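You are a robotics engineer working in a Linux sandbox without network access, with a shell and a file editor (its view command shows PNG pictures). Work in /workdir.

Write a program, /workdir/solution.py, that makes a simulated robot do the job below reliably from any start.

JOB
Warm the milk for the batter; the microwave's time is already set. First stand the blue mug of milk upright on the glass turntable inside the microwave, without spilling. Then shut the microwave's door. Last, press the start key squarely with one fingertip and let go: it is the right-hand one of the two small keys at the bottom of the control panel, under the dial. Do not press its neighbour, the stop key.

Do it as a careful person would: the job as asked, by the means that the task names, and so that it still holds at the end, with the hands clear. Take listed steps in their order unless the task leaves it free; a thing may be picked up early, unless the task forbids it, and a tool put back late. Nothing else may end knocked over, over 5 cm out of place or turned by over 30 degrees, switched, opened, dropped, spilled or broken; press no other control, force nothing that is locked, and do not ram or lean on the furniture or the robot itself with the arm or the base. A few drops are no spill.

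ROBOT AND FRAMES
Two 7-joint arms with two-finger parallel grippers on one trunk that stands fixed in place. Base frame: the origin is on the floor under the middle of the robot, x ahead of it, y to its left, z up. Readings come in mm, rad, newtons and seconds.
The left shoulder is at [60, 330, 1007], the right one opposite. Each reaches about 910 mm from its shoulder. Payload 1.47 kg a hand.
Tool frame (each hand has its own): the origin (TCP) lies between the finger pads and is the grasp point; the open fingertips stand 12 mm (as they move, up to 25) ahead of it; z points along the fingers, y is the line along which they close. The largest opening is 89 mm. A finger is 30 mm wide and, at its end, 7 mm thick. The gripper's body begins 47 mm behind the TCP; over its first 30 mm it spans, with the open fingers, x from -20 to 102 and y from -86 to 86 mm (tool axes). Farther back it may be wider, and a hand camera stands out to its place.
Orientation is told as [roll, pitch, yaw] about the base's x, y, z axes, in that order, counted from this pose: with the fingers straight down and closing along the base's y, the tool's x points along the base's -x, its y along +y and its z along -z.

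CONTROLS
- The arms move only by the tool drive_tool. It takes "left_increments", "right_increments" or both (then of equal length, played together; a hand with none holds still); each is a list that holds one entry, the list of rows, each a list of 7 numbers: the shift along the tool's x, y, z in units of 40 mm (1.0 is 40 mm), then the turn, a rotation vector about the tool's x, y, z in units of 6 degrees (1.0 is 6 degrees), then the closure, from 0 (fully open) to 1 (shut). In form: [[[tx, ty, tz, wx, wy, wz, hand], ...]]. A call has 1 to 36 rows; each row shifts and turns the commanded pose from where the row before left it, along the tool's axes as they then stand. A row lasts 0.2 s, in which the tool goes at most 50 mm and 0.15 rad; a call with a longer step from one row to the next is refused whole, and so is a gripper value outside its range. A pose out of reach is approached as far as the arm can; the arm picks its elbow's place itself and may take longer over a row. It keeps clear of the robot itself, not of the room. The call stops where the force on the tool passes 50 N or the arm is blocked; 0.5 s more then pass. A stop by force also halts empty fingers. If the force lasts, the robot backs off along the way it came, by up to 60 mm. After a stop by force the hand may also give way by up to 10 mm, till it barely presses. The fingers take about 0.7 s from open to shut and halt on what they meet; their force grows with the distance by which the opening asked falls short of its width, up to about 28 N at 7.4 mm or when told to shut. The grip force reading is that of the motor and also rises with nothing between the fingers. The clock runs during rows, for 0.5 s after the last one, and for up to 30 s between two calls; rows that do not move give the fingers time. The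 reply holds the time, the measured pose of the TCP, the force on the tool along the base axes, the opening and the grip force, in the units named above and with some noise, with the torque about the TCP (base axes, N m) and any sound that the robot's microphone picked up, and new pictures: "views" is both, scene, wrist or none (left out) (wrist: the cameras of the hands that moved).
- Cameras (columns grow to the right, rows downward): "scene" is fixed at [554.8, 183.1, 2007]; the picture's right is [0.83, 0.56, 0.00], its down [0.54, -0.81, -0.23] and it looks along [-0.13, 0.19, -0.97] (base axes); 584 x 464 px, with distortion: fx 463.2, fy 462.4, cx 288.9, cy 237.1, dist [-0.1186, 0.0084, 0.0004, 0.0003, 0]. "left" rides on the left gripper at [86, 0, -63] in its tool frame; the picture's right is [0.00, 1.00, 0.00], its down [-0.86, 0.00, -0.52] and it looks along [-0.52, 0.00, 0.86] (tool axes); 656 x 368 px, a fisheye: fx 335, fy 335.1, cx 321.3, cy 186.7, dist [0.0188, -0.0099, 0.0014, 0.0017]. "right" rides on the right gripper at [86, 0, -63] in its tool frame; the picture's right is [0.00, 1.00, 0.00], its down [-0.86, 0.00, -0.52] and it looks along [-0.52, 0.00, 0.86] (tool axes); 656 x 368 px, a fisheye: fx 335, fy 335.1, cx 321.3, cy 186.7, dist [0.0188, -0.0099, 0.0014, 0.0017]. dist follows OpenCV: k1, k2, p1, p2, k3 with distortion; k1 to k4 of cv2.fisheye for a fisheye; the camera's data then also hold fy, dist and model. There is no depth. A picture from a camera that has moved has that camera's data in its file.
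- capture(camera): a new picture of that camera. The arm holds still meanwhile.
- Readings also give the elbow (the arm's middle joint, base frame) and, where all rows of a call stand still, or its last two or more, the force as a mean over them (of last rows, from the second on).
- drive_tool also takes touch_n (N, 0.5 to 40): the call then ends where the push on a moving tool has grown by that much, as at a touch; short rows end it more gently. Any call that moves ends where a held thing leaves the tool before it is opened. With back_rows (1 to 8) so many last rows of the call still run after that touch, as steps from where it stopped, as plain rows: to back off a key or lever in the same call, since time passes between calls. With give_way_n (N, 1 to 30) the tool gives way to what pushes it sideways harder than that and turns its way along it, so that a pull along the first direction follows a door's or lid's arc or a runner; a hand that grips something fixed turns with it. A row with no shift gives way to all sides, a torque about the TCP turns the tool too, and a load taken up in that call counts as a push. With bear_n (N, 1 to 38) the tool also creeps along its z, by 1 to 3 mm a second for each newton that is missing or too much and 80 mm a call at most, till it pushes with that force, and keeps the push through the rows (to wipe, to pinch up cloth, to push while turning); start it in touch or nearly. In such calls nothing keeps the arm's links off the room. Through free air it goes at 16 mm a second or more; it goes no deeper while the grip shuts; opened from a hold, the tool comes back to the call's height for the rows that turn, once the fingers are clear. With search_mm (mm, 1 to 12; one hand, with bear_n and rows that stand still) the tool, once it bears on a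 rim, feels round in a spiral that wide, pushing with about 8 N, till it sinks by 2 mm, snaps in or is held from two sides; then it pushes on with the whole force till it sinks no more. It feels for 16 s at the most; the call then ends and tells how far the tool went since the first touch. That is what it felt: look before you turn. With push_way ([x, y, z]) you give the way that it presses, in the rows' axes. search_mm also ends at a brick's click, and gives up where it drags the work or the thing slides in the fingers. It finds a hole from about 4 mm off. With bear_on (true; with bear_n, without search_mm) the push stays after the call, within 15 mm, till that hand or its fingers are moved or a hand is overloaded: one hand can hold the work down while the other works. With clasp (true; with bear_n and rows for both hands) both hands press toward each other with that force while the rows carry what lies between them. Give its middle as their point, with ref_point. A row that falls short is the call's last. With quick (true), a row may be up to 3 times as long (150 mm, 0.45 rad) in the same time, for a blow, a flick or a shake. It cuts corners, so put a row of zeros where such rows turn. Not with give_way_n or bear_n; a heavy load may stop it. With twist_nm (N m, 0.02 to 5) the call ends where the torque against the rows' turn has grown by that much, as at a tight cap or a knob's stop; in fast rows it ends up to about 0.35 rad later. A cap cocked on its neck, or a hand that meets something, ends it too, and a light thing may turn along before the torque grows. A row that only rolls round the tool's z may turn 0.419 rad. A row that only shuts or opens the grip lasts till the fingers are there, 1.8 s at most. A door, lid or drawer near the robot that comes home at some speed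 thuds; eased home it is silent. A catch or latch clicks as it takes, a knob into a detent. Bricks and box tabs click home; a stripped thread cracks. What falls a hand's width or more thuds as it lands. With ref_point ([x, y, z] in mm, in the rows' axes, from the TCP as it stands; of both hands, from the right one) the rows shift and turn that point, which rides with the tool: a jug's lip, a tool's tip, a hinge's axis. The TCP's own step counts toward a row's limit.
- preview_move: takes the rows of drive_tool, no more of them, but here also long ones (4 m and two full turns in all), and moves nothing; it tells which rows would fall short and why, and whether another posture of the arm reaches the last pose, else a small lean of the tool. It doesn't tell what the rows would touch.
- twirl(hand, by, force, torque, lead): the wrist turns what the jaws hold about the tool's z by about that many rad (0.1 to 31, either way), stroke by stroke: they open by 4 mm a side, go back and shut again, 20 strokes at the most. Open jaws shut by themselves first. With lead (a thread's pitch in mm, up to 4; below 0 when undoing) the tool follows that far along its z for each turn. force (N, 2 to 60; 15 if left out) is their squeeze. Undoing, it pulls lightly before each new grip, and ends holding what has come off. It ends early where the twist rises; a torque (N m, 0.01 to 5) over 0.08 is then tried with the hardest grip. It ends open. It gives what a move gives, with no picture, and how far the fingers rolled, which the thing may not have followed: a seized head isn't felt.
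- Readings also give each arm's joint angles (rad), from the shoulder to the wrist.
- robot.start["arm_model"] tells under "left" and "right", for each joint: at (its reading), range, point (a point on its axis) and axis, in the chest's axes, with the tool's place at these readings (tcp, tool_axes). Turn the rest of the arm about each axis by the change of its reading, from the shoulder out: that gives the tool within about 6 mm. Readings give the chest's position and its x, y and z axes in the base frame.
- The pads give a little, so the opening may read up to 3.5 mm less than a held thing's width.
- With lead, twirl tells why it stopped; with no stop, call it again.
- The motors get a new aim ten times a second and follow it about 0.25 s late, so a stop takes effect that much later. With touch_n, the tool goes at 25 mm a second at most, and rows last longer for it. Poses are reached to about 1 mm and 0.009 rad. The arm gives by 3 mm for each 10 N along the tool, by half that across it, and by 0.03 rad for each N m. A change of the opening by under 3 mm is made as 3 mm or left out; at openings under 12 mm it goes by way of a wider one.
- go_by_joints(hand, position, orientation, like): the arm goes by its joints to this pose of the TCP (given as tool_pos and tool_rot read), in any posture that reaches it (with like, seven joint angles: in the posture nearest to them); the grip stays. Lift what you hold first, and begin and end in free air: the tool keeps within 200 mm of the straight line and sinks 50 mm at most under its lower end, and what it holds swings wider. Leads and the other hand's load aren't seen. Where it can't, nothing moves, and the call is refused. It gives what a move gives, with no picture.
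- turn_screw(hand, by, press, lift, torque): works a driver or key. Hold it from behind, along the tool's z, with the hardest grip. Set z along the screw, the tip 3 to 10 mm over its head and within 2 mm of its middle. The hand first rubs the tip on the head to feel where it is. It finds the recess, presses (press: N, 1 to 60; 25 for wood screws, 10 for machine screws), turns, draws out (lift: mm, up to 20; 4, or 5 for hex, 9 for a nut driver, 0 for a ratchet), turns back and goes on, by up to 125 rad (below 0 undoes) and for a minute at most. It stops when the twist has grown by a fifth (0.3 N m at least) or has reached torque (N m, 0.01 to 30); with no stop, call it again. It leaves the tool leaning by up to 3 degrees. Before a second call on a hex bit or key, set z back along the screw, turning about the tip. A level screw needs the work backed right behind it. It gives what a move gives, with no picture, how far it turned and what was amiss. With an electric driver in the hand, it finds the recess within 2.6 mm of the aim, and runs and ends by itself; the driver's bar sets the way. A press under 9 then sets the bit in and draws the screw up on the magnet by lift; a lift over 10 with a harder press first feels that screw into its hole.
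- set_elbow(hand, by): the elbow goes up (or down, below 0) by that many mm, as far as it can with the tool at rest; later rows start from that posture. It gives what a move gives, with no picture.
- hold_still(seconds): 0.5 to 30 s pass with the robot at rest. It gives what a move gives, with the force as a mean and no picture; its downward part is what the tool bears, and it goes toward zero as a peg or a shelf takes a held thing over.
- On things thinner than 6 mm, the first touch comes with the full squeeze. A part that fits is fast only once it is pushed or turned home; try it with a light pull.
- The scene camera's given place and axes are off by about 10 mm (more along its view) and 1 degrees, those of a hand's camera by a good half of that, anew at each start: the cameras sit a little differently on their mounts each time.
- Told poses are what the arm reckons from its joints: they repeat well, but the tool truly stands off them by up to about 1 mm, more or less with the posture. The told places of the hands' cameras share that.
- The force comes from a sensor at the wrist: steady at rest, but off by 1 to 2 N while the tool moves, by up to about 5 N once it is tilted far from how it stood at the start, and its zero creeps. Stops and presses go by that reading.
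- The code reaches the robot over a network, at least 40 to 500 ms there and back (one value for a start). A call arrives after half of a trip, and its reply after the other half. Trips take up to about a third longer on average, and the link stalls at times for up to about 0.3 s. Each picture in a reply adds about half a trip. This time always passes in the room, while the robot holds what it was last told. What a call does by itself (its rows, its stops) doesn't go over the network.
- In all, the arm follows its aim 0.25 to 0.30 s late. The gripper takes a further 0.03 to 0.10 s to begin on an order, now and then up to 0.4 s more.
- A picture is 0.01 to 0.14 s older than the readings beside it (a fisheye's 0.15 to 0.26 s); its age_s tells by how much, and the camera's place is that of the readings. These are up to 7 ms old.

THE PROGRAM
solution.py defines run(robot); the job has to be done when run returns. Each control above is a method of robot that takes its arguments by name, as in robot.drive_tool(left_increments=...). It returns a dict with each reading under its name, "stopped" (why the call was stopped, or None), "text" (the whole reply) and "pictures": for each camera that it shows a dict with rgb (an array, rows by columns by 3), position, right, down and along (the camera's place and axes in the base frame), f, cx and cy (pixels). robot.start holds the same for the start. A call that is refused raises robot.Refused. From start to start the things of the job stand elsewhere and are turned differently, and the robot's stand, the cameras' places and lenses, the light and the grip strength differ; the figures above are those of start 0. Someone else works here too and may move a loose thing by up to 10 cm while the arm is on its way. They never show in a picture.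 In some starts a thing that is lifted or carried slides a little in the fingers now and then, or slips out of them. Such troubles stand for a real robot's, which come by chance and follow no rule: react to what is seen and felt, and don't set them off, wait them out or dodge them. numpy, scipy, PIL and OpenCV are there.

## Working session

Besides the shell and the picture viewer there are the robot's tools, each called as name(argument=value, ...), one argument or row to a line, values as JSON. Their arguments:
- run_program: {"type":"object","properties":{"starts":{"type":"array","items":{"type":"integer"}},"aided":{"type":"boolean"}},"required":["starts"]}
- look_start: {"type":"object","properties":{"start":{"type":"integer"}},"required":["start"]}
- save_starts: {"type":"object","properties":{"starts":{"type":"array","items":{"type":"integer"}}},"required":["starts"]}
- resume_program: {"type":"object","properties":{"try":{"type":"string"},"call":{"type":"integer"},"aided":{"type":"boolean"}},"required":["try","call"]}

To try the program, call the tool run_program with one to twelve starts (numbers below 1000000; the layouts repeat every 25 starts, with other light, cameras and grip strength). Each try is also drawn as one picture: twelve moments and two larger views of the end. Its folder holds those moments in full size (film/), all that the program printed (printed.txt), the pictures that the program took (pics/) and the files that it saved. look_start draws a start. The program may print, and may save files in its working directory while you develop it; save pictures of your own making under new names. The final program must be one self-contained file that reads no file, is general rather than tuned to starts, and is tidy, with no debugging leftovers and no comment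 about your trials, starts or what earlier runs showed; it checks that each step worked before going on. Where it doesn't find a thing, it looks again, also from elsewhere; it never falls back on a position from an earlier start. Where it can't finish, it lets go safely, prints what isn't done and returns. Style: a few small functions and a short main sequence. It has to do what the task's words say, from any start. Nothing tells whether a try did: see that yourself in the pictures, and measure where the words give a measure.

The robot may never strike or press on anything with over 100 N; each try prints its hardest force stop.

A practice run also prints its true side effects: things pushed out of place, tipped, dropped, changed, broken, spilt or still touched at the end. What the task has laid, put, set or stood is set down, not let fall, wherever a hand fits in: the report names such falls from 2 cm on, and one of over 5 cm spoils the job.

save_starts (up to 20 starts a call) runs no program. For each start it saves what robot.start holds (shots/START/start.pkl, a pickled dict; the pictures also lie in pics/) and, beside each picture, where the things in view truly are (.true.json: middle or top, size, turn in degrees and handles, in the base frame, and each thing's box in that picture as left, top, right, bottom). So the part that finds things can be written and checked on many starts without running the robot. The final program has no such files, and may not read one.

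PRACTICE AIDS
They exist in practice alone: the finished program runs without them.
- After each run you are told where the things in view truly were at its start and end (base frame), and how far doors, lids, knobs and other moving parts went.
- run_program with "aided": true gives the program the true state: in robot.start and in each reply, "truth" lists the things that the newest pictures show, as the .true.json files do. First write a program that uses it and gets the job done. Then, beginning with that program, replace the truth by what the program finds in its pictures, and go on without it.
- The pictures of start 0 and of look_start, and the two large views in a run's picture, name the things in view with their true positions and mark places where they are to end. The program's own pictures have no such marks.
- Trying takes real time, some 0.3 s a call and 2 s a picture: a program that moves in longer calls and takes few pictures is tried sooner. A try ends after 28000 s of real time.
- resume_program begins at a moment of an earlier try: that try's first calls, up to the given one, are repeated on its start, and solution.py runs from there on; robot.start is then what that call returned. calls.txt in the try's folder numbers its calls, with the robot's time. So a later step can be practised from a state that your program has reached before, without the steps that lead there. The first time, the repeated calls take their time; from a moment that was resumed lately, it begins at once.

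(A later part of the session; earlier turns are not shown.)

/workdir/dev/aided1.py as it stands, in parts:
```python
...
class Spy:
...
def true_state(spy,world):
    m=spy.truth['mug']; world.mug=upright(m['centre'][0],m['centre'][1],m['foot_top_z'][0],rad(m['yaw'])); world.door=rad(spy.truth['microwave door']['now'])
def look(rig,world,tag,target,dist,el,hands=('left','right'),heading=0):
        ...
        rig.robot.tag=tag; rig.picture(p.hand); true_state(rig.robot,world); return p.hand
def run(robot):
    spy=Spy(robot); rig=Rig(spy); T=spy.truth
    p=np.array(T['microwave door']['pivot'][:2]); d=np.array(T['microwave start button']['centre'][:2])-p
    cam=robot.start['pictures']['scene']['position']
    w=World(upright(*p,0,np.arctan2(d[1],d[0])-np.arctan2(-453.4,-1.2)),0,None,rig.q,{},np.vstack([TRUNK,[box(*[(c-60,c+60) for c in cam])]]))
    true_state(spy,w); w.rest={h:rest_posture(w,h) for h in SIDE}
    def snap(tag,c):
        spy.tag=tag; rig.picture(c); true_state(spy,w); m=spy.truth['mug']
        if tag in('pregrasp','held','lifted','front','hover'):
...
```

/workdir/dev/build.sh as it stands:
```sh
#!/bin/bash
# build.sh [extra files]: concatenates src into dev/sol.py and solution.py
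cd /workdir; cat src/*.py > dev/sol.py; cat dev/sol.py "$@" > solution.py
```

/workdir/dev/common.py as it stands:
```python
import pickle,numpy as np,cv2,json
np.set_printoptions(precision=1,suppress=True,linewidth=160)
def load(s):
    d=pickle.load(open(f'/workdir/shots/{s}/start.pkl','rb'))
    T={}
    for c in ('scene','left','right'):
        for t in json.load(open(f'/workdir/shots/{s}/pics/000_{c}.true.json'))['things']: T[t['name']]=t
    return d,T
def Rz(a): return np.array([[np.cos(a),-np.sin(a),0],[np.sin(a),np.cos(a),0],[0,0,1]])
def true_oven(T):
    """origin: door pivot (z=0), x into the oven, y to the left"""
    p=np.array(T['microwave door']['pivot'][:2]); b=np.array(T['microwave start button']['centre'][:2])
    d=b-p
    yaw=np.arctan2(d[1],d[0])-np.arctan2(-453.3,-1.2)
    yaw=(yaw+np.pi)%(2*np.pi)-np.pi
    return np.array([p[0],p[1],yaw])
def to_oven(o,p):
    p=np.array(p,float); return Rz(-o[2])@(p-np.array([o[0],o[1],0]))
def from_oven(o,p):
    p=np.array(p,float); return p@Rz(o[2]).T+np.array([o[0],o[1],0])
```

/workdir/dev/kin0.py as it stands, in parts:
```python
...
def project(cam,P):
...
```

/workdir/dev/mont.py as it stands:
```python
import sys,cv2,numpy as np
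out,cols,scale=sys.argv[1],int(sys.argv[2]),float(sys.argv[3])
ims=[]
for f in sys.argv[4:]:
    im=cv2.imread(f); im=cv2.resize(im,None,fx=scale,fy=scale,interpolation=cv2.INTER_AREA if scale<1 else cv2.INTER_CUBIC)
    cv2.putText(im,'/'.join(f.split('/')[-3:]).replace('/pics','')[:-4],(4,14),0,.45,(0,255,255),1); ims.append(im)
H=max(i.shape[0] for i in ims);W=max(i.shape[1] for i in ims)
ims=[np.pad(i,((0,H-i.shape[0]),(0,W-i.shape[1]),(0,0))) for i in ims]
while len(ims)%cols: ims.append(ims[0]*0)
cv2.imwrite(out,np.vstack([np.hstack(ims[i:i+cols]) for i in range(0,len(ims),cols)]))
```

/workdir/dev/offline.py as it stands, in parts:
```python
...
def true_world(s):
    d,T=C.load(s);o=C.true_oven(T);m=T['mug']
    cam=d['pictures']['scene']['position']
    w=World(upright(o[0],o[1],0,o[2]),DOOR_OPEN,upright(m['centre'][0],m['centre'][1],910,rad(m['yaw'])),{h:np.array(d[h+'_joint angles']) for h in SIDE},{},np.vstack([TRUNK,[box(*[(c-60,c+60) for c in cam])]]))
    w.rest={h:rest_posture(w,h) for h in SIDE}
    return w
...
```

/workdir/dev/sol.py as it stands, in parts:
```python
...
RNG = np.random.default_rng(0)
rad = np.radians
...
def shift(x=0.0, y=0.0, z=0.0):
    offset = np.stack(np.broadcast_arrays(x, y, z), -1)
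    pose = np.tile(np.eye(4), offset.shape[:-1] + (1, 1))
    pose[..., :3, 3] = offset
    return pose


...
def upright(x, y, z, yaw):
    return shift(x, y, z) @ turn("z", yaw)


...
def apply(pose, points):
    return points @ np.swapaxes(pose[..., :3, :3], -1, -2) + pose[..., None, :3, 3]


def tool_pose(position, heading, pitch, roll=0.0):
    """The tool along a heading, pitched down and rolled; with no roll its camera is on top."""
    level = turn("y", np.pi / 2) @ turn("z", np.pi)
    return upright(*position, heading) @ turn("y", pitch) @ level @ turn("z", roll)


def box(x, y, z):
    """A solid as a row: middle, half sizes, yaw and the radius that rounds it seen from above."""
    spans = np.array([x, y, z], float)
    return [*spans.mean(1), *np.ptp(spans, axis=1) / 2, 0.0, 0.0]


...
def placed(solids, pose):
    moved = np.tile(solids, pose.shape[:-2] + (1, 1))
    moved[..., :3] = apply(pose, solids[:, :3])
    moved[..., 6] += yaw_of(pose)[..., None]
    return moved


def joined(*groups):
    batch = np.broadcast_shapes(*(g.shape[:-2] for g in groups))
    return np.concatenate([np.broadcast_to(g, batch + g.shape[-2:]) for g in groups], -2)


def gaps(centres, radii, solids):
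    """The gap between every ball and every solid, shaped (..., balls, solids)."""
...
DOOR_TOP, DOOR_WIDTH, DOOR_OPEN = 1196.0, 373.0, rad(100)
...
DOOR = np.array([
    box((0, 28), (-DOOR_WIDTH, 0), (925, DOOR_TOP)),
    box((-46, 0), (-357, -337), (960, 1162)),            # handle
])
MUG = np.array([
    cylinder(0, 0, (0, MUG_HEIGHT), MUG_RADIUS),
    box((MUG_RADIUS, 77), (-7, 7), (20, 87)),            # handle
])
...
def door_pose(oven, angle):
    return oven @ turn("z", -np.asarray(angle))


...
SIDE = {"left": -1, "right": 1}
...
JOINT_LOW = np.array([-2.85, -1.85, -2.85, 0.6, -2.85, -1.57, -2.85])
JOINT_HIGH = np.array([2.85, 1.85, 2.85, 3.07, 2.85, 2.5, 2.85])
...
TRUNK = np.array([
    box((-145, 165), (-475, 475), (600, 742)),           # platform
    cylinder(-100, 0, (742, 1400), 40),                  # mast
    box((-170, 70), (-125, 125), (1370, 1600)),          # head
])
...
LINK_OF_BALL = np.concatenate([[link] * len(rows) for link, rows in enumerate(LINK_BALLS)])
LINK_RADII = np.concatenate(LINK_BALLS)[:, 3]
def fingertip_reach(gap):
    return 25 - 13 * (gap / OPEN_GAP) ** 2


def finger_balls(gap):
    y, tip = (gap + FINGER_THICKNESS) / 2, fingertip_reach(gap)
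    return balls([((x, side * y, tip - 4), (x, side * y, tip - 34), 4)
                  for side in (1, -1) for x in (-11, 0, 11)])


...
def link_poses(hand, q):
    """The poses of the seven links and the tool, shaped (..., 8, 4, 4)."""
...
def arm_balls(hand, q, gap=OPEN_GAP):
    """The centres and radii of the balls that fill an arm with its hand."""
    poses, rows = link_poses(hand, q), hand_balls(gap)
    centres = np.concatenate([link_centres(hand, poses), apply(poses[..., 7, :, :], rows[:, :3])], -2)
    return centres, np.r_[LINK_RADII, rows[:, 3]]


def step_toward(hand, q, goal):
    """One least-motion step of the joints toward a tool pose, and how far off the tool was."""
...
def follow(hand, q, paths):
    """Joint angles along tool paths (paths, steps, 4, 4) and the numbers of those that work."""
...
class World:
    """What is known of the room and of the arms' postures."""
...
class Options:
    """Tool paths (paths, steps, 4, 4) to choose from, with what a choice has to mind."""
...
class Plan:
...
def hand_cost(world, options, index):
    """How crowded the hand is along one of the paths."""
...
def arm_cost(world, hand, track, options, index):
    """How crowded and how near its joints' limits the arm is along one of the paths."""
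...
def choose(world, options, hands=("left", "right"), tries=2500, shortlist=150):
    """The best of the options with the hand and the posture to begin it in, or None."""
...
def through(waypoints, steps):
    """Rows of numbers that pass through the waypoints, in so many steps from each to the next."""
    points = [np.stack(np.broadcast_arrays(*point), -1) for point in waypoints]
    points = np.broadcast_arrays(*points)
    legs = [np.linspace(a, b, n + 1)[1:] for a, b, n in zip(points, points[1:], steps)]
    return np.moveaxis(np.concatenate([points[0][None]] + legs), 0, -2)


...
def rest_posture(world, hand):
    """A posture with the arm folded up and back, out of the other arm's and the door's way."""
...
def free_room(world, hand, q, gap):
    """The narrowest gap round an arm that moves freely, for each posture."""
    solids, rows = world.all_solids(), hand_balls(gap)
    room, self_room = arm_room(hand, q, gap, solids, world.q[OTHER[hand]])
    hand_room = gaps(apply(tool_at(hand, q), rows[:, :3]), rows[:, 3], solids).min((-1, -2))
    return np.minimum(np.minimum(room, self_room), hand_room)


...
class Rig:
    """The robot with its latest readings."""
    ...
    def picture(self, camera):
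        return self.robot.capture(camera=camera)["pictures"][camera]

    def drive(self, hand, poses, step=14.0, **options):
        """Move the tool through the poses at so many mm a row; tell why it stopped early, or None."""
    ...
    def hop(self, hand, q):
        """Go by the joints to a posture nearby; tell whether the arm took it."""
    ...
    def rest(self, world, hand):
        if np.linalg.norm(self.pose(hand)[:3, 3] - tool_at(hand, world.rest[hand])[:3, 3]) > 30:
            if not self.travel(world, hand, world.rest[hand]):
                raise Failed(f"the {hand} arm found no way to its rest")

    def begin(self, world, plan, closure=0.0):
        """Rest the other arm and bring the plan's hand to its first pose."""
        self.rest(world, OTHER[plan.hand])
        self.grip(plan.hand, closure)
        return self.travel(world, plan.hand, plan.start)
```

```bash
cd /workdir && cat > dev/t8.py <<'E'
import sys; sys.path.insert(0,'/workdir/dev')
from sol import *
from common import true_oven
import pickle
np.set_printoptions(precision=2,suppress=True,linewidth=170)
for s in (4,22,17,24):
    L=pickle.load(open(f'runs/007_start{s}/log.pkl','rb'))
    T={}
    for e in L:
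        for t in e[3].get('truth',[]): T[t['name']]=t
    o=true_oven(T); oven=upright(o[0],o[1],0,o[2])
    last=[e for e in L if e[0]=='drive_tool'][-2][3]
    q=np.array(last['left_joint angles']); ang=T['microwave door']['now']
    door=placed(DOOR,door_pose(oven,rad(ang)))
    c,r=arm_balls('left',q,0)
    g=gaps(c,r,door).min(1)[:len(LINK_RADII)]
    print(s,'q',q,'door',ang,'hinge',o[:2],'dist',np.hypot(o[0]-60,o[1]-330).round(), 'min gap per link',[g[LINK_OF_BALL==k].min().round() for k in range(6)])
    corners=apply(door_pose(oven,rad(ang)),np.array([[0,-373,925],[28,-373,925.],[-46,-357,960]]))
    rel=corners-[60,330,1007]
    print('   corners rel shoulder',rel[:,:2].round().tolist(),'in link1',apply(np.linalg.inv(link_poses('left',q)[0]),corners).round().tolist())
    print(L[0][3]['arm_model']['left']['point'][:2], L[0][3]['chest position'])
E
python dev/t8.py; ls runs/007_start24/film; python dev/mont.py dev/z.png 2 1.5 runs/007_start{4,22,17,24}/pics/$(echo) 2>/dev/null; ls runs/007_start24/pics | tail -6
```

```text
4 q [-0.07 -1.19 -0.36  2.13 -0.08  1.92  0.72] door 94.7 hinge [456. 391.] dist 401.0 min gap per link [np.float64(29.0), np.float64(110.0), np.float64(182.0), np.float64(178.0), np.float64(178.0), np.float64(125.0)]
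   corners rel shoulder [[25.0, 99.0], [22.0, 71.0], [45.0, 143.0]] in link1 [[31.0, 97.0, -82.0], [27.0, 69.0, -82.0], [55.0, 140.0, -47.0]]
[[60.0, 330.0, 0.0], [60.0, 330.0, 0.0]] [0.1, 0.0, 1007.1]
22 q [-0.43 -1.1  -0.41  2.14  0.14  1.9   0.34] door 94.1 hinge [456. 391.] dist 401.0 min gap per link [np.float64(32.0), np.float64(111.0), np.float64(194.0), np.float64(181.0), np.float64(179.0), np.float64(123.0)]
   corners rel shoulder [[25.0, 101.0], [22.0, 74.0], [46.0, 145.0]] in link1 [[65.0, 82.0, -82.0], [51.0, 58.0, -82.0], [103.0, 113.0, -47.0]]
[[60.0, 330.0, 0.0], [60.0, 330.0, 0.0]] [0.0, 0.0, 1007.1]
17 q [-0.04 -0.88 -0.5   1.98  0.06  1.97  1.62] door 90.0 hinge [469. 441.] dist 424.0 min gap per link [np.float64(31.0), np.float64(110.0), np.float64(163.0), np.float64(166.0), np.float64(173.0), np.float64(143.0)]
   corners rel shoulder [[36.0, 94.0], [38.0, 66.0], [50.0, 141.0]] in link1 [[40.0, 93.0, -82.0], [40.0, 65.0, -82.0], [56.0, 139.0, -47.0]]
[[60.0, 330.0, 0.0], [60.0, 330.0, 0.0]] [-0.0, 0.1, 1006.9]
24 q [ 0.14 -0.98 -0.26  2.03 -0.15  2.05  1.85] door 87.7 hinge [498. 406.] dist 445.0 min gap per link [np.float64(27.0), np.float64(101.0), np.float64(190.0), np.float64(187.0), np.float64(193.0), np.float64(136.0)]
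   corners rel shoulder [[66.0, 55.0], [67.0, 27.0], [79.0, 102.0]] in link1 [[58.0, 64.0, -82.0], [63.0, 36.0, -82.0], [64.0, 112.0, -47.0]]
[[60.0, 330.0, 0.0], [60.0, 330.0, 0.0]] [0.1, -0.1, 1007.2]
00_0s.png
01_13s.png
02_21s.png
03_28s.png
04_38s.png
05_53s.png
06_73s.png
07_86s.png
08_96s.png
09_103s.png
10_117s.png
11_119s.png
064_left.json
064_left.png
076_scene.json
076_scene.png
077_left.json
077_left.png
```

View /workdir/runs/007_start24/film.png

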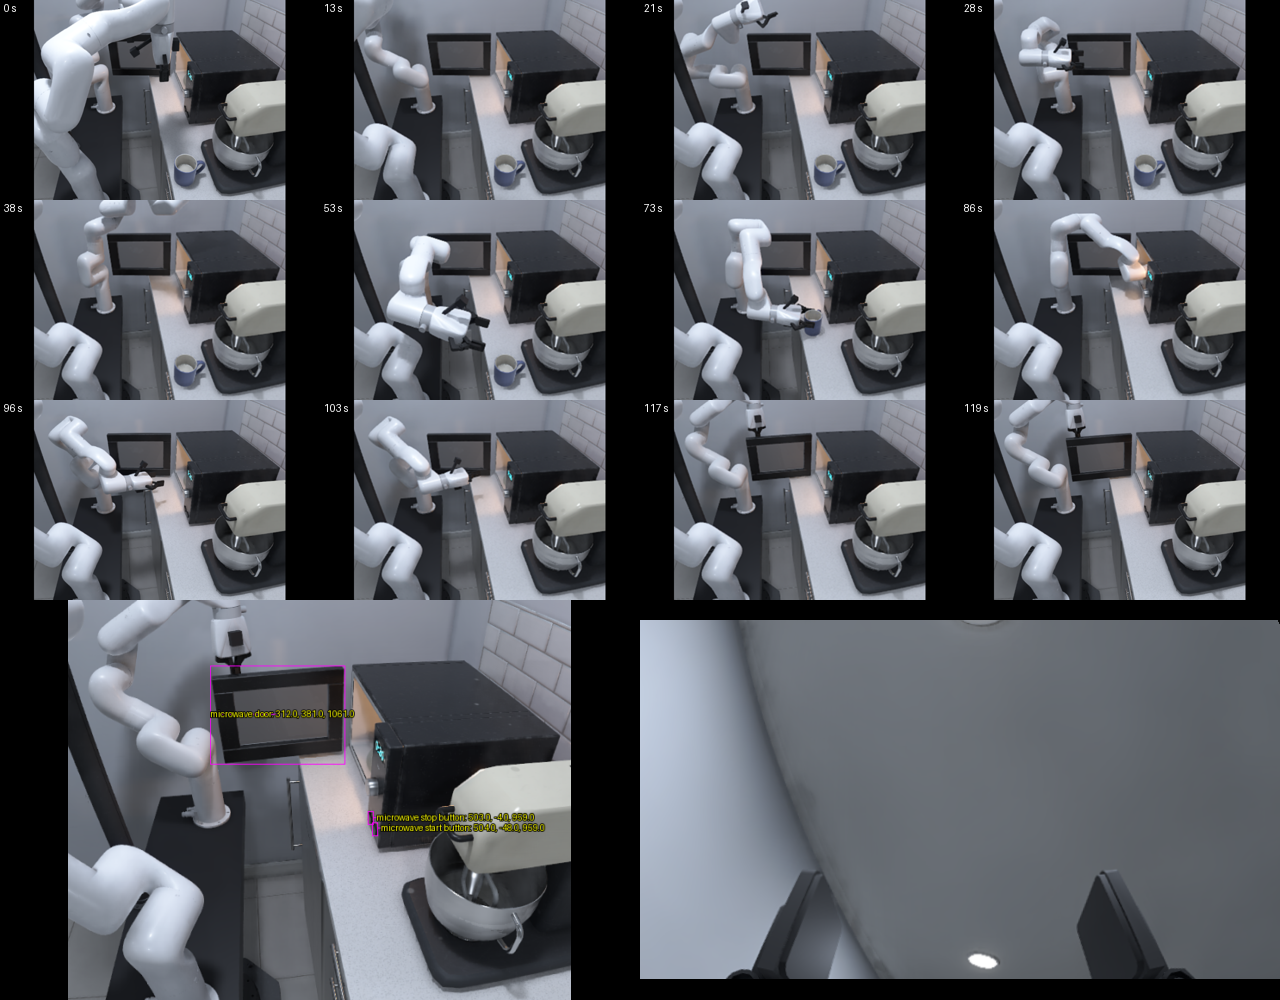

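```bash
cd /workdir && cat dev/offline.py | head -20; cat > dev/t9.py <<'E'
from common import *
for s in range(25):
    d,T=load(s); o=true_oven(T)
    print(s,o[:2].round(),np.degrees(o[2]).round(),'L',np.hypot(o[0]-60,o[1]-330).round(),'R',np.hypot(o[0]-60,o[1]+330).round(), 'Lsh in oven',to_oven(o,[60,330,0])[:2].round(),'Rsh',to_oven(o,[60,-330,0])[:2].round(), 'base',to_oven(o,[0,0,0])[:2].round(), 'mug',to_oven(o,T['mug']['centre'])[:2].round() if 'mug' in T else None)
E
cd dev; python t9.py
```

```text
import sys,time
import common as C
from sol import *
def true_world(s):
    d,T=C.load(s);o=C.true_oven(T);m=T['mug']
    cam=d['pictures']['scene']['position']
    w=World(upright(o[0],o[1],0,o[2]),DOOR_OPEN,upright(m['centre'][0],m['centre'][1],910,rad(m['yaw'])),{h:np.array(d[h+'_joint angles']) for h in SIDE},{},np.vstack([TRUNK,[box(*[(c-60,c+60) for c in cam])]]))
    w.rest={h:rest_posture(w,h) for h in SIDE}
    return w
def desc(p,way=None):
    if p is None: return 'NONE'
    s='%s c=%.2f'%(p.hand,p.cost)
    if way: s+=' '+' '.join('%s=%.0f'%(k[:6],np.degrees(v[p.index]) if k in('pitch','roll','heading','last_heading') else v[p.index]) for k,v in way.items() if k in('pitch','roll','heading','last_heading','x','y'))
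    return s
if __name__=='__main__':
  for s in map(int,sys.argv[1:]):
    w=true_world(s);t=time.time();out=[]
    for h in SIDE:
        r=find_route(w,h,w.rest[h],89);out.append('rest %s q1=%.1f n=%s'%(h[0],w.rest[h][0],r and len(r)));w.q[h]=w.rest[h]
    for k in range(4):
0 [334. 776.] 47.0 L 523.0 R 1139.0 Lsh in oven [-513. -103.] Rsh [-997. -552.] base [-796. -283.] mug [ -58. -693.]
1 [ 740. -362.] -52.0 L 970.0 R 681.0 Lsh in oven [-964. -107.] Rsh [-445. -515.] base [-742. -358.] mug [ -67. -605.]
2 [653. 475.] 7.0 L 610.0 R 1000.0 Lsh in oven [-606.  -76.] Rsh [-682. -731.] base [-703. -397.] mug [ -57. -365.]
3 [744. 326.] 4.0 L 684.0 R 948.0 Lsh in oven [-682.   48.] Rsh [-725. -611.] base [-763. -277.] mug [ -62. -680.]
4 [456. 391.] -1.0 L 401.0 R 823.0 Lsh in oven [-395.  -69.] Rsh [-382. -729.] base [-448. -400.] mug [ -84. -328.]
5 [ 812. -269.] -44.0 L 961.0 R 754.0 Lsh in oven [-957.  -89.] Rsh [-500. -565.] base [-772. -369.] mug [ -58. -738.]
6 [ 798. -331.] -48.0 L 991.0 R 738.0 Lsh in oven [-985. -104.] Rsh [-496. -547.] base [-781. -370.] mug [ -46. -739.]
7 [750. 380.] 3.0 L 692.0 R 990.0 Lsh in oven [-692.  -10.] Rsh [-730. -669.] base [-771. -336.] mug [ -85. -613.]
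8 [ 783. -356.] -48.0 L 997.0 R 723.0 Lsh in oven [-993.  -79.] Rsh [-502. -520.] base [-788. -345.] mug [-100. -388.]
9 [730. 342.] 1.0 L 670.0 R 949.0 Lsh in oven [-670.    2.] Rsh [-684. -658.] base [-737. -327.] mug [ -67. -734.]
10 [536. 480.] 6.0 L 499.0 R 940.0 Lsh in oven [-488. -103.] Rsh [-553. -760.] base [-580. -426.] mug [ -77. -297.]
11 [632. 353.] -3.0 L 572.0 R 891.0 Lsh in oven [-570.  -53.] Rsh [-535. -712.] base [-613. -386.] mug [ -48. -367.]
12 [866.   2.] -38.0 L 870.0 R 872.0 Lsh in oven [-835. -243.] Rsh [-426. -761.] base [-678. -539.] mug [ -91. -465.]
13 [742. 321.] 3.0 L 682.0 R 943.0 Lsh in oven [-681.   44.] Rsh [-714. -615.] base [-757. -283.] mug [ -89. -450.]
14 [ 741. -362.] -51.0 L 971.0 R 682.0 Lsh in oven [-967.  -90.] Rsh [-456. -507.] base [-749. -345.] mug [ -69. -374.]
15 [ 760. -247.] -45.0 L 907.0 R 705.0 Lsh in oven [-903.  -85.] Rsh [-438. -553.] base [-713. -361.] mug [ -91. -459.]
16 [ 718. -427.] -51.0 L 1003.0 R 665.0 Lsh in oven [-1002.   -43.] Rsh [-486. -454.] base [-781. -296.] mug [ -68. -608.]
17 [469. 441.] 3.0 L 424.0 R 873.0 Lsh in oven [-414.  -93.] Rsh [-443. -752.] base [-488. -420.] mug [ -68. -348.]
18 [725. 385.] 6.0 L 667.0 R 976.0 Lsh in oven [-667.   17.] Rsh [-739. -639.] base [-762. -304.] mug [ -69. -629.]
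19 [595. 383.] -4.0 L 538.0 R 891.0 Lsh in oven [-530.  -93.] Rsh [-480. -751.] base [-565. -426.] mug [ -84. -321.]
20 [ 804. -346.] -48.0 L 1005.0 R 744.0 Lsh in oven [-1000.   -99.] Rsh [-511. -541.] base [-796. -364.] mug [ -70. -471.]
21 [751. 417.] 6.0 L 696.0 R 1018.0 Lsh in oven [-696.  -13.] Rsh [-766. -669.] base [-791. -335.] mug [ -76. -572.]
22 [456. 391.] -2.0 L 401.0 R 823.0 Lsh in oven [-393.  -76.] Rsh [-369. -735.] base [-441. -408.] mug [ -50. -392.]
23 [711. 348.] -0.0 L 651.0 R 940.0 Lsh in oven [-651.  -19.] Rsh [-650. -679.] base [-710. -349.] mug [ -62. -742.]
24 [498. 406.] 1.0 L 445.0 R 856.0 Lsh in oven [-439.  -69.] Rsh [-450. -729.] base [-504. -398.] mug [ -66. -749.]
```

```bash
cd /workdir && sed -i "s/w=World(upright(o\[0\],o\[1\],0,o\[2\]),DOOR_OPEN,upright(m\['centre'\]\[0\],m\['centre'\]\[1\],910,rad(m\['yaw'\]))/w=World(upright(o[0],o[1],0,o[2]),DOOR_OPEN,upright(m['centre'][0],m['centre'][1],910,rad(m['yaw']))@shift(-19)/" dev/offline.py && sed -i "s/world.mug=upright(m\['centre'\]\[0\],m\['centre'\]\[1\],m\['foot_top_z'\]\[0\],rad(m\['yaw'\]));/world.mug=upright(m['centre'][0],m['centre'][1],m['foot_top_z'][0],rad(m['yaw']))@shift(-19);/" dev/aided1.py && grep -n "shift(-19)" dev/offline.py dev/aided1.py | cut -c1-80
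python - <<'E'
s=open('/workdir/dev/aided1.py').read()
open('/workdir/dev/spy.py','w').write(s[:s.index('def run(robot)')]+'''
def setup(robot):
    spy=Spy(robot); rig=Rig(spy); T=spy.truth
    p=np.array(T['microwave door']['pivot'][:2]); d=np.array(T['microwave start button']['centre'][:2])-p
    cam=robot.start['pictures']['scene']['position']
    w=World(upright(*p,0,np.arctan2(d[1],d[0])-np.arctan2(-453.4,-1.2)),0,None,rig.q,{},np.vstack([TRUNK,[box(*[(c-60,c+60) for c in cam])]]))
    true_state(spy,w); w.rest={h:rest_posture(w,h) for h in SIDE}
    return spy,rig,w
''')
E
cat > dev/probe1.py <<'E'
def near_hinge(world,last_angle,count):
    draw = lambda low, high: RNG.uniform(low, high, count)
    first_angle = world.door
    radius, height = draw(120, 220), draw(1165, 1180)
    pitch, roll = rad(draw(30, 100)), rad(90) * RNG.integers(-2, 3, count)
    first = rad(draw(40, 130)); last=first
    spots = through([(first_angle, first, 25), (first_angle, first, 0), (last_angle, last, 0)], [2, 10])
    angle, heading, away = np.moveaxis(spots, -1, 0)
    tools = tool_pose((0, -radius[:, None], height[:, None]), heading + angle, pitch[:, None], roll[:, None])
    tools = tools @ shift(z=-fingertip_reach(0))
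    fingers = finger_balls(0)
    centres = apply(tools, fingers[:, :3])
    foremost = np.where(centres[..., 2] < DOOR_TOP, centres[..., 0] + fingers[:, 3], -np.inf).max(-1)
    doors = door_pose(world.oven, angle)
    paths = doors @ shift(-foremost - away) @ tools
    return Options(paths, (320-radius)/300, 0.0, joined(placed(DOOR, doors), placed(MUG, world.mug)), [0])
def run(robot):
    spy,rig,w=setup(robot)
    for h in SIDE: rig.rest(w,h)
    q=rig.q['left'].copy(); q[1]=-.3; q[3]=2.2; rig.hop('left',q); w.rest['left']=rig.q['left'].copy()
    p=choose(w,near_hinge(w,rad(72),800),('right',)); print(p.cost,rig.begin(w,p,1.))
    def push():
        s=rig.drive('right',p.path,3,touch_n=5); rig.picture('scene'); a=spy.truth['microwave door']['now']
        rig.drive('right',p.path[0])
        c=apply(door_pose(w.oven,rad(a)),np.array([[28,-373,925.]]))
        print('RES q',rig.q['left'],'door',a,'r',np.hypot(*(c[0,:2]-[60,330])).round(1),'link1',apply(np.linalg.inv(link_poses('left',rig.q['left'])[0]),c)[0,:2],bool(s))
    def to(q1,q2):
        g=q.copy(); g[:2]=q1,q2
        a=rig.q['left'].copy()
        for k in np.linspace(a,g,int(abs(g-a).max()/.55)+2)[1:]: rig.hop('left',k)
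    try:
        for q1,q2 in ((0,-.3),(-.7,-.3),(-1.4,-.3),(-2.1,-.3),(-2.7,-.3),(-2.7,.5),(-1.4,.3),(0,-1.2),(0.7,-.3),(1.4,-.3),(2.1,-.3),(2.7,-.3)):
            to(q1,q2); push()
    except Failed as e: print(e)
E
dev/build.sh dev/spy.py dev/probe1.py; cd dev; cat > t10.py <<'E'
from offline import *
exec(open('probe1.py').read())
w=true_world(17)
for h in SIDE: w.q[h]=w.rest[h]
print(w.rest)
p=choose(w,near_hinge(w,rad(72),800),('right',)); print(p and p.cost)
for q1,q2 in ((0,-.3),(-.7,-.3),(-1.4,-.3),(-2.1,-.3),(-2.7,-.3),(-2.7,.5),(-1.4,.3),(0,-1.2),(0.7,-.3),(1.4,-.3),(2.1,-.3),(2.7,-.3)):
    q=w.rest['left'].copy(); q[:2]=q1,q2; q[3]=2.2; w.q['right']=p.start
    print(q1,q2,free_room(w,'left',q[None],89))
E
OMP_NUM_THREADS=1 python t10.py
```

```text
dev/offline.py:7:    w=World(upright(o[0],o[1],0,o[2]),DOOR_OPEN,upright(m['cent
dev/aided1.py:23:    m=spy.truth['mug']; world.mug=upright(m['centre'][0],m['cen
{'left': array([-0.3, -0.9,  0. ,  1.7,  0. , -0.5,  1.2]), 'right': array([-0.3, -0.9,  0. ,  1.7,  0. , -0.5, -1.2])}
NoneTraceback (most recent call last):
  File "/workdir/dev/t10.py", line 8, in <module>
    q=w.rest['left'].copy(); q[:2]=q1,q2; q[3]=2.2; w.q['right']=p.start
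                                                                 ^^^^^^^
AttributeError: 'NoneType' object has no attribute 'start'
```

```bash
cd /workdir && cat > dev/probe1.py <<'E'
def near_hinge(world,last_angle,count):
    draw = lambda low, high: RNG.uniform(low, high, count)
    first_angle = DOOR_OPEN
    radius, height = draw(150, 300), draw(1165, 1180)
    pitch, roll = rad(draw(30, 90)), rad(90) * RNG.integers(-2, 3, count)
    first = rad(draw(-150, 130)); last=first
    spots = through([(first_angle, first, 25), (first_angle, first, 0), (last_angle, last, 0)], [2, 10])
    angle, heading, away = np.moveaxis(spots, -1, 0)
    tools = tool_pose((0, -radius[:, None], height[:, None]), heading + angle, pitch[:, None], roll[:, None])
    tools = tools @ shift(z=-fingertip_reach(0))
    fingers = finger_balls(0)
    centres = apply(tools, fingers[:, :3])
    foremost = np.where(centres[..., 2] < DOOR_TOP, centres[..., 0] + fingers[:, 3], -np.inf).max(-1)
    doors = door_pose(world.oven, angle)
    paths = doors @ shift(-foremost - away) @ tools
    return Options(paths, (320-radius)/300, 0.0, joined(placed(DOOR, doors), placed(MUG, world.mug)), [0])
def candidates(w):
    o=near_hinge(w,rad(76),600); costs=np.array([c+hand_cost(w,o,i) for i,c in enumerate(o.costs)])
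    picks=np.resize(np.flatnonzero(np.isfinite(costs)),3000)
    q=RNG.uniform(JOINT_LOW,JOINT_HIGH,(3000,7))
    for _ in range(25): q=step_toward('left',np.clip(q,JOINT_LOW+.05,JOINT_HIGH-.05),o.paths[picks,0])[0]
    tr,al=follow('left',q,o.paths[picks]); picks=picks[al]; best={}
    keep=LINK_RADII.copy(); LINK_RADII[LINK_OF_BALL==0]-=30
    for k in range(len(picks)):
        c=costs[picks[k]]+arm_cost(w,'left',tr[k],o,picks[k]); b=(int(tr[k,6,1]>0),int(np.round(tr[k,6,0]/.7)))
        if c<best.get(b,(6,))[0]: best[b]=(c,Plan('left',tr[k,0],o.paths[picks[k]],0,c))
    LINK_RADII[:]=keep
    return [best[b][1] for b in sorted(best)]
def run(robot):
    spy,rig,w=setup(robot)
    for h in SIDE: rig.rest(w,h)
    for p in candidates(w):
        try:
            w.door=DOOR_OPEN
            if not rig.begin(w,p,1.): print('no way',p.start); continue
        except Failed as e: print(e); continue
        s=rig.drive('left',p.path,3,touch_n=5); q=rig.q['left'].copy(); rig.picture('scene'); a=spy.truth['microwave door']['now']
        rig.drive('left',p.path[0])
        c=apply(door_pose(w.oven,rad(a)),np.array([[28,-373,925.]]))
        print('RES q',q,'door',a,'r',np.hypot(*(c[0,:2]-[60,330])).round(1),'link1',apply(np.linalg.inv(link_poses('left',q)[0]),c)[0,:2],bool(s))
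        if a<80: break
E
dev/build.sh dev/spy.py dev/probe1.py; cd dev; cat > t10.py <<'E'
from offline import *
exec(open('probe1.py').read())
w=true_world(17)
for h in SIDE: w.q[h]=w.rest[h]
for p in candidates(w): print(p.start,p.cost)
E
OMP_NUM_THREADS=1 python t10.py
```

```text
[-0.4 -0.9 -0.6  2.   0.1  1.8  0.2] 0.6133066675053469
[ 0.1 -1.2 -0.7  2.1 -0.1  1.8  0.5] 0.5344093840462847
[ 0.5 -1.2 -0.5  2.  -0.4  1.9 -2. ] 0.6571396939379884
[ 1.1 -1.  -0.6  1.9 -0.8  2.2 -1.3] 1.5039335094108897
[ 0.8  1.  -2.5  1.7  0.6  2.2  1. ] 2.0984659277028235
[ 1.1  1.  -2.5  1.8  0.6  2.  -0.5] 1.596291501155932
[ 1.7  0.3 -2.7  1.6  0.3  2.1 -1.2] 1.6383472070990328
```

run_program(
  starts=[17],
  aided=true,
)

```text
start 17: the program ran to its end; ended at 156 s after 84 calls; force stops 0; side effects: none; picture: runs/008_start17/film.png
truly, at the start (base frame, mm): mug middle [417.0, 90.0, 957.0], turned 63.0 degrees; microwave plate top [672.0, 254.0, 962.0], turned -87.0 degrees; microwave door middle [282.0, 450.0, 1061.0], turned to 100.0 degrees (shut 0.0, open 100.0); microwave start button middle [488.0, -13.0, 959.0], slid to -0.0 (shut 0.0, open 2.0); microwave stop button middle [486.0, 31.0, 959.0], slid to -0.0 (shut 0.0, open 2.0); microwave time dial middle [478.0, 9.0, 1067.0], turned to 30.0 degrees (shut 0.0, open 330.0); stand mixer beater middle [618.0, -276.0, 1036.0], turned to -0.0 degrees (shut 0.0, open 180.0); mixer bowl middle [619.0, -294.0, 1026.0], turned -87.0 degrees; stand mixer head middle [699.0, -272.0, 1196.0], turned to -0.0 degrees (shut 0.0, open 50.0)
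truly, at the end (base frame, mm): mug middle [417.0, 90.0, 957.0], turned 63.0 degrees; microwave plate top [672.0, 254.0, 962.0], turned -87.0 degrees; microwave door middle [283.0, 417.0, 1061.0], turned to 89.7 degrees (shut 0.0, open 100.0); microwave start button middle [488.0, -13.0, 959.0], slid to -0.0 (shut 0.0, open 2.0); microwave stop button middle [486.0, 31.0, 959.0], slid to -0.0 (shut 0.0, open 2.0)
truly, parts that move: microwave door turns from 0 (shut) to 100 (open) degrees: 100 at the start, 89.1 to 100 on the way, 89.7 at the end; microwave start button slides from 0 (shut) to 2 (open) mm: -0 at the start, -0 to -0 on the way, -0 at the end; microwave stop button slides from 0 (shut) to 2 (open) mm: -0 at the start, -0 to -0 on the way, -0 at the end; microwave time dial turns from 0 (shut) to 330 (open) degrees: 30 at the start, 30 to 30 on the way, 30 at the end; stand mixer beater turns from 0 (shut) to 180 (open) degrees: -0 at the start, -0 to -0 on the way, -0 at the end; stand mixer head turns from 0 (shut) to 50 (open) degrees: -0 at the start, -0 to -0 on the way, -0 at the end; microwave turntable turns from 0 (shut) to 90 (open) degrees: 0 at the start, 0 to 0 on the way, 0 at the end
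 gap 0.0  []
  36 drive l t 76.7 [251.8, 445.0, 1203.0] F [0.4, 0.2, 0.2] gap 0.0  ["stopped in row 7 (left hand): the force on the tool changed by as much as was asked; the commanded pose now lies on the row's line, as far along as the tool got"]
  38 drive l t 79.6 [259.3, 510.7, 1202.6] F [-0.2, -0.3, 0.5] gap 0.0  []
RES q [ 0.37 -0.99 -0.4   2.01 -0.27  1.87 -2.02] door 89.1 r 71.7 link1 [14.05 70.34] True
  43 go_by l t 86.8 [294.8, 503.3, 1196.6] F [-0.3, -0.3, 0.2] gap 0.0 [-0.44  0.25 -0.04  0.05  0.23 -0.23 -0.32] []
  46 go_by l t 91.2 [295.3, 503.0, 1197.0] F [0.1, 0.0, 0.3] gap 0.0 [-0.43  0.25 -0.04  0.05  0.22 -0.23 -0.33] []
  49 go_by l t 95.7 [294.3, 502.5, 1196.1] F [0.1, -0.2, -0.2] gap 0.0 [-0.43  0.25 -0.04  0.05  0.23 -0.23 -0.32] []
  52 go_by l t 100.0 [295.2, 502.6, 1196.2] F [0.4, -0.2, 0.5] gap 0.0 [-0.34  0.2  -0.04  0.04  0.18 -0.19 -0.26] []
no way [ 1.08 -1.16 -0.58  1.81 -0.67  2.14 -0.32]
  61 drive l t 116.6 [309.5, 450.4, 1202.3] F [0.4, 0.9, 0.4] gap 0.0  ['the left upper arm leant on something, up to 10 N', "stopped in row 23 (left hand): the force on the tool changed by as much as was asked; the commanded pose now lies on the row's line, as far along as the tool got"]
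  63 drive l t 119.5 [316.2, 501.8, 1203.1] F [0.4, -0.1, 0.5] gap 0.0  []
RES q [ 1.02  0.95 -2.48  1.71  0.57  2.24 -2.27] door 90.0 r 76.4 link1 [-37.    66.79] True
  68 go_by l t 127.7 [260.9, 514.9, 1220.9] F [-0.1, 0.2, 0.8] gap 0.0 [ 0.37 -0.25 -0.02  0.01 -0.26 -0.02  0.31] []
  69 go_by l t 129.2 [278.2, 504.7, 1198.2] F [-0.2, 0.2, 0.5] gap 0.0 [ 0.26 -0.18 -0.01  0.01 -0.19 -0.05  0.23] []
  70 go_by l t 130.2 [278.3, 504.6, 1198.2] F [-0.2, 0.1, 0.6] gap 0.0 [ 0.26 -0.18 -0.01  0.01 -0.19 -0.05  0.23] []
  71 go_by l t 131.2 [278.2, 504.7, 1198.2] F [0.1, 0.0, 0.4] gap 0.0 [ 0.26 -0.18 -0.01  0.01 -0.19 -0.05  0.23] []
no way [ 1.28  1.15 -2.46  1.99  0.25  1.71  0.82]
  81 drive l t 151.2 [226.7, 455.7, 1186.9] F [0.7, -0.1, 0.8] gap 0.0  []
  82 drive l t 153.0 [226.5, 450.3, 1186.7] F [0.8, 0.6, 0.7] gap 0.0  ['the left upper arm leant on something, up to 6 N', "stopped in row 5 (left hand): the force on the tool changed by as much as was asked; the commanded pose now lies on the row's line, as far along as the tool got"]
  84 drive l t 156.0 [233.6, 519.3, 1188.4] F [0.5, -0.5, 0.9] gap 0.0  []
RES q [ 1.77  0.4  -2.69  1.74  0.15  2.34 -1.61] door 89.6 r 74.3 link1 [-70.1   24.55] True
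no way [ 2.82  1.13  2.55  2.29  0.18  1.45 -2.63]
```

```bash
cd /workdir && grep -a "RES\|no way" runs/008_start17/printed.txt; cat runs/008_start17/calls.txt | sed -n '25,40p' | cut -c1-250; python - <<'E'
import pickle
d=pickle.load(open('/workdir/shots/17/start.pkl','rb'))
print(d.keys()); print(d['text'][:3000]); print(d['arm_model'])
E
cat shots/17/pics/000_scene.true.json | head -80
```

```text
RES q [-0.41 -0.95 -0.36  2.07  0.15  1.9   1.8 ] door 90.0 r 76.4 link1 [60.75 46.25] True
RES q [-0.26 -0.77 -0.29  1.92 -0.04  2.11  0.84] door 90.1 r 76.9 link1 [53.63 55.08] True
RES q [ 0.37 -0.99 -0.4   2.01 -0.27  1.87 -2.02] door 89.1 r 71.7 link1 [14.05 70.34] True
no way [ 1.08 -1.16 -0.58  1.81 -0.67  2.14 -0.32]
RES q [ 1.02  0.95 -2.48  1.71  0.57  2.24 -2.27] door 90.0 r 76.4 link1 [-37.    66.79] True
no way [ 1.28  1.15 -2.46  1.99  0.25  1.71  0.82]
RES q [ 1.77  0.4  -2.69  1.74  0.15  2.34 -1.61] door 89.6 r 74.3 link1 [-70.1   24.55] True
no way [ 2.82  1.13  2.55  2.29  0.18  1.45 -2.63]
25 54.6 s drive_tool
26 54.9 s capture
27 57.8 s drive_tool
28 59.4 s go_by_joints
29 60.8 s go_by_joints
30 62.4 s go_by_joints
31 64.0 s go_by_joints
32 65.7 s go_by_joints
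33 67.3 s go_by_joints
34 68.9 s go_by_joints
35 74.5 s drive_tool
36 76.7 s drive_tool
37 76.9 s capture
38 79.6 s drive_tool
39 81.2 s go_by_joints
40 82.7 s go_by_joints
dict_keys(['stopped', 'text', 't', 'left_tool_pos', 'left_tool_rot', 'left_contact_force', 'left_wrist_torque', 'left_finger_gap', 'left_finger_force', 'left_joint angles', 'left_elbow', 'right_tool_pos', 'right_tool_rot', 'right_contact_force', 'right_wrist_torque', 'right_finger_gap', 'right_finger_force', 'right_joint angles', 'right_elbow', 'chest position', 'chest axes', 'pictures', 'arm_model'])
t: 0.0
left_tool_pos: [365.0, 396.9, 1259.5]
left_tool_rot: [-0.002, 0.0, 0.0]
left_contact_force: [0.0, 0.0, 0.0]
left_wrist_torque: [0.0, 0.0, 0.0]
left_finger_gap: 89.0
left_finger_force: 0.0
left_joint angles: [-1.354, -0.513, 0.642, 1.489, 0.339, 2.053, 2.527]
left_elbow: [68.0, 218.9, 1283.1]
right_tool_pos: [390.2, -35.4, 1200.0]
right_tool_rot: [0.0, 0.0, -0.002]
right_contact_force: [0.0, 0.0, 0.0]
right_wrist_torque: [0.0, 0.0, 0.0]
right_finger_gap: 89.0
right_finger_force: 0.1
right_joint angles: [0.628, -0.019, 0.099, 1.384, 0.002, 1.777, -2.414]
right_elbow: [95.0, -298.0, 1300.9]
chest position: [-0.0, 0.1, 1006.9]
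chest axes: [[1.0, -0.0004, 0.0], [0.0004, 1.0, 0.0], [0.0, 0.0, 1.0]]
{'left': {'at': [-1.35438, -0.51243, 0.64211, 1.48824, 0.33894, 2.05338, 2.52654], 'range': [[-3.05433, 3.05433], [-2.02458, 2.05949], [-3.05433, 3.05433], [-0.05236, 3.15905], [-3.05433, 3.05433], [-1.65806, 3.10669], [-3.05433, 3.05433]], 'point': [[60.0, 330.0, 0.0], [60.0, 330.0, 0.0], [29.2, 189.7, 255.4], [67.7, 218.7, 276.0], [302.7, 353.5, 499.4], [302.7, 353.5, 499.4], [364.8, 397.2, 402.4]], 'axis': [[0.0, 0.0, -1.0], [-0.9767, 0.2147, 0.0], [0.1053, 0.4789, -0.8715], [-0.6701, 0.6817, 0.2937], [-0.7236, -0.5117, -0.4632], [-0.577, 0.8168, -0.001], [0.0002, 0.0014, 1.0]], 'slides': [False, False, False, False, False, False, False], 'tcp': [364.8, 397.0, 252.6], 'tool_axes': [[-1.0, 0.0, 0.0002], [0.0, 1.0, -0.0014], [-0.0002, -0.0014, -1.0]]}, 'right': {'at': [0.62814, -0.01868, 0.09913, 1.38352, 0.00192, 1.77657, -2.41309], 'range': [[-3.05433, 3.05433], [-2.02458, 2.05949], [-3.05433, 3.05433], [-0.05236, 3.15905], [-3.05433, 3.05433], [-1.65806, 3.10669], [-3.05433, 3.05433]], 'point': [[60.0, -330.0, 0.0], [60.0, -330.0, 0.0], [55.6, -333.2, 292.9], [94.8, -298.3, 293.9], [333.2, -85.7, 439.8], [333.2, -85.7, 439.8], [390.0, -35.2, 342.8]], 'axis': [[0.0, 0.0, 1.0], [-0.5876, 0.8091, 0.0], [-0.0151, -0.0109, 0.9998], [-0.6649, 0.747, -0.0018], [0.7309, 0.6511, 0.2044], [-0.6652, 0.7467, 0.0], [0.0, 0.0, -1.0]], 'slides': [False, False, False, False, False, False, False], 'tcp': [390.0, -35.2, 193.0], 'tool_axes': [[-1.0, 0.0008, 0.0], [0.0008, 1.0, 0.0], [0.0, 0.0, -1.0]]}}
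{"time_s": 0.0, "things": [{"name": "mug", "centre": [417.0, 90.0, 957.0], "size": [116.0, 78.0, 95.0], "yaw": 63.0, "tilt": 0, "foot_top_z": [910.0, 1005.0], "handles": [[442.0, 138.0, 965.0]], "box": [218, 172, 256, 224]}, {"name": "microwave plate", "top": [672.0, 254.0, 962.0], "size": [218.0, 218.0], "yaw": -87.0}, {"name": "microwave door", "centre": [282.0, 450.0, 1061.0], "handles": [[129.0, 522.0, 1061.0]], "moves": "turns", "axis": [0.0, 0.0, -1.0], "pivot": [469.0, 441.0, 1055.0], "now": 100.0, "shut_open": [0.0, 100.0], "box": [193, 336, 416, 397]}, {"name": "microwave start button", "centre": [488.0, -13.0, 959.0], "handles": [[486.0, -13.0, 959.0]], "moves": "slides", "axis": [1.0, 0.05, 0.0], "now": -0.0, "shut_open": [0.0, 2.0]}, {"name": "microwave stop button", "centre": [486.0, 31.0, 959.0], "handles": [[484.0, 31.0, 959.0]], "moves": "slides", "axis": [1.0, 0.05, 0.0], "now": -0.0, "shut_open": [0.0, 2.0], "box": [204, 172, 207, 187]}, {"name": "microwave time dial", "centre": [478.0, 9.0, 1067.0], "handles": [[475.0, 9.0, 1067.0]], "moves": "turns", "axis": [1.0, 0.05, 0.0], "pivot": [489.0, 10.0, 1067.0], "now": 30.0, "shut_open": [0.0, 330.0], "box": [196, 142, 209, 162]}, {"name": "stand mixer beater", "centre": [618.0, -276.0, 1036.0], "moves": "turns", "axis": [0.0, 0.0, 1.0], "pivot": [618.0, -276.0, 1098.0], "now": -0.0, "shut_open": [0.0, 180.0], "box": [142, 44, 158, 71]}, {"name": "mixer bowl", "centre": [619.0, -294.0, 1026.0], "size": [237.0, 200.0, 150.0], "yaw": -87.0, "tilt": 0, "foot_top_z": [950.0, 1101.0], "handles": [[625.0, -406.0, 1050.0]], "box": [100, 6, 190, 94]}, {"name": "stand mixer head", "centre": [699.0, -272.0, 1196.0], "handles": [[523.0, -281.0, 1198.0]], "moves": "turns", "axis": [-0.05, 1.0, 0.0], "pivot": [823.0, -267.0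, 1142.0], "now": -0.0, "shut_open": [0.0, 50.0], "box": [5, -12, 179, 57]}]}
```

```bash
cd /workdir && cat > dev/t11.py <<'E'
import sys; sys.path.insert(0,'/workdir/dev')
from sol import *
from kin0 import project
from common import true_oven
import pickle
out=[]
for s in (4,22,17,24):
    L=pickle.load(open(f'runs/007_start{s}/log.pkl','rb'))
    last=[e for e in L if e[0]=='drive_tool'][-1][3]
    cam=[e for e in L if e[0]=='capture' and 'scene' in e[3]['pictures']][-1][3]['pictures']['scene']
    q=np.array(last['left_joint angles']); c,r=arm_balls('left',q,0)
    Z=5; u0=project(cam,[60,330,1007]); x0,y0=int(u0[0]-70),int(u0[1]-70)
    im=cv2.warpAffine(cam['rgb'][...,::-1].copy(),np.array([[Z,0,-x0*Z],[0,Z,-y0*Z]],float),(140*Z,140*Z),flags=cv2.INTER_CUBIC)
    im2=im.copy()
    for ci,ri,k in zip(c,r,LINK_OF_BALL):
        if k>1: continue
        u=(project(cam,ci)-[x0,y0])*Z; d=np.linalg.norm(ci-cam['position'])
        cv2.circle(im2,tuple(u.astype(int)),int(ri*cam['f']/d*Z),[(0,0,255),(0,255,0)][k],1)
    out.append(im2)
cv2.imwrite('dev/z.png',np.vstack([np.hstack(out[:2]),np.hstack(out[2:])]))
E
python dev/t11.py
```

```text
(no output)
```

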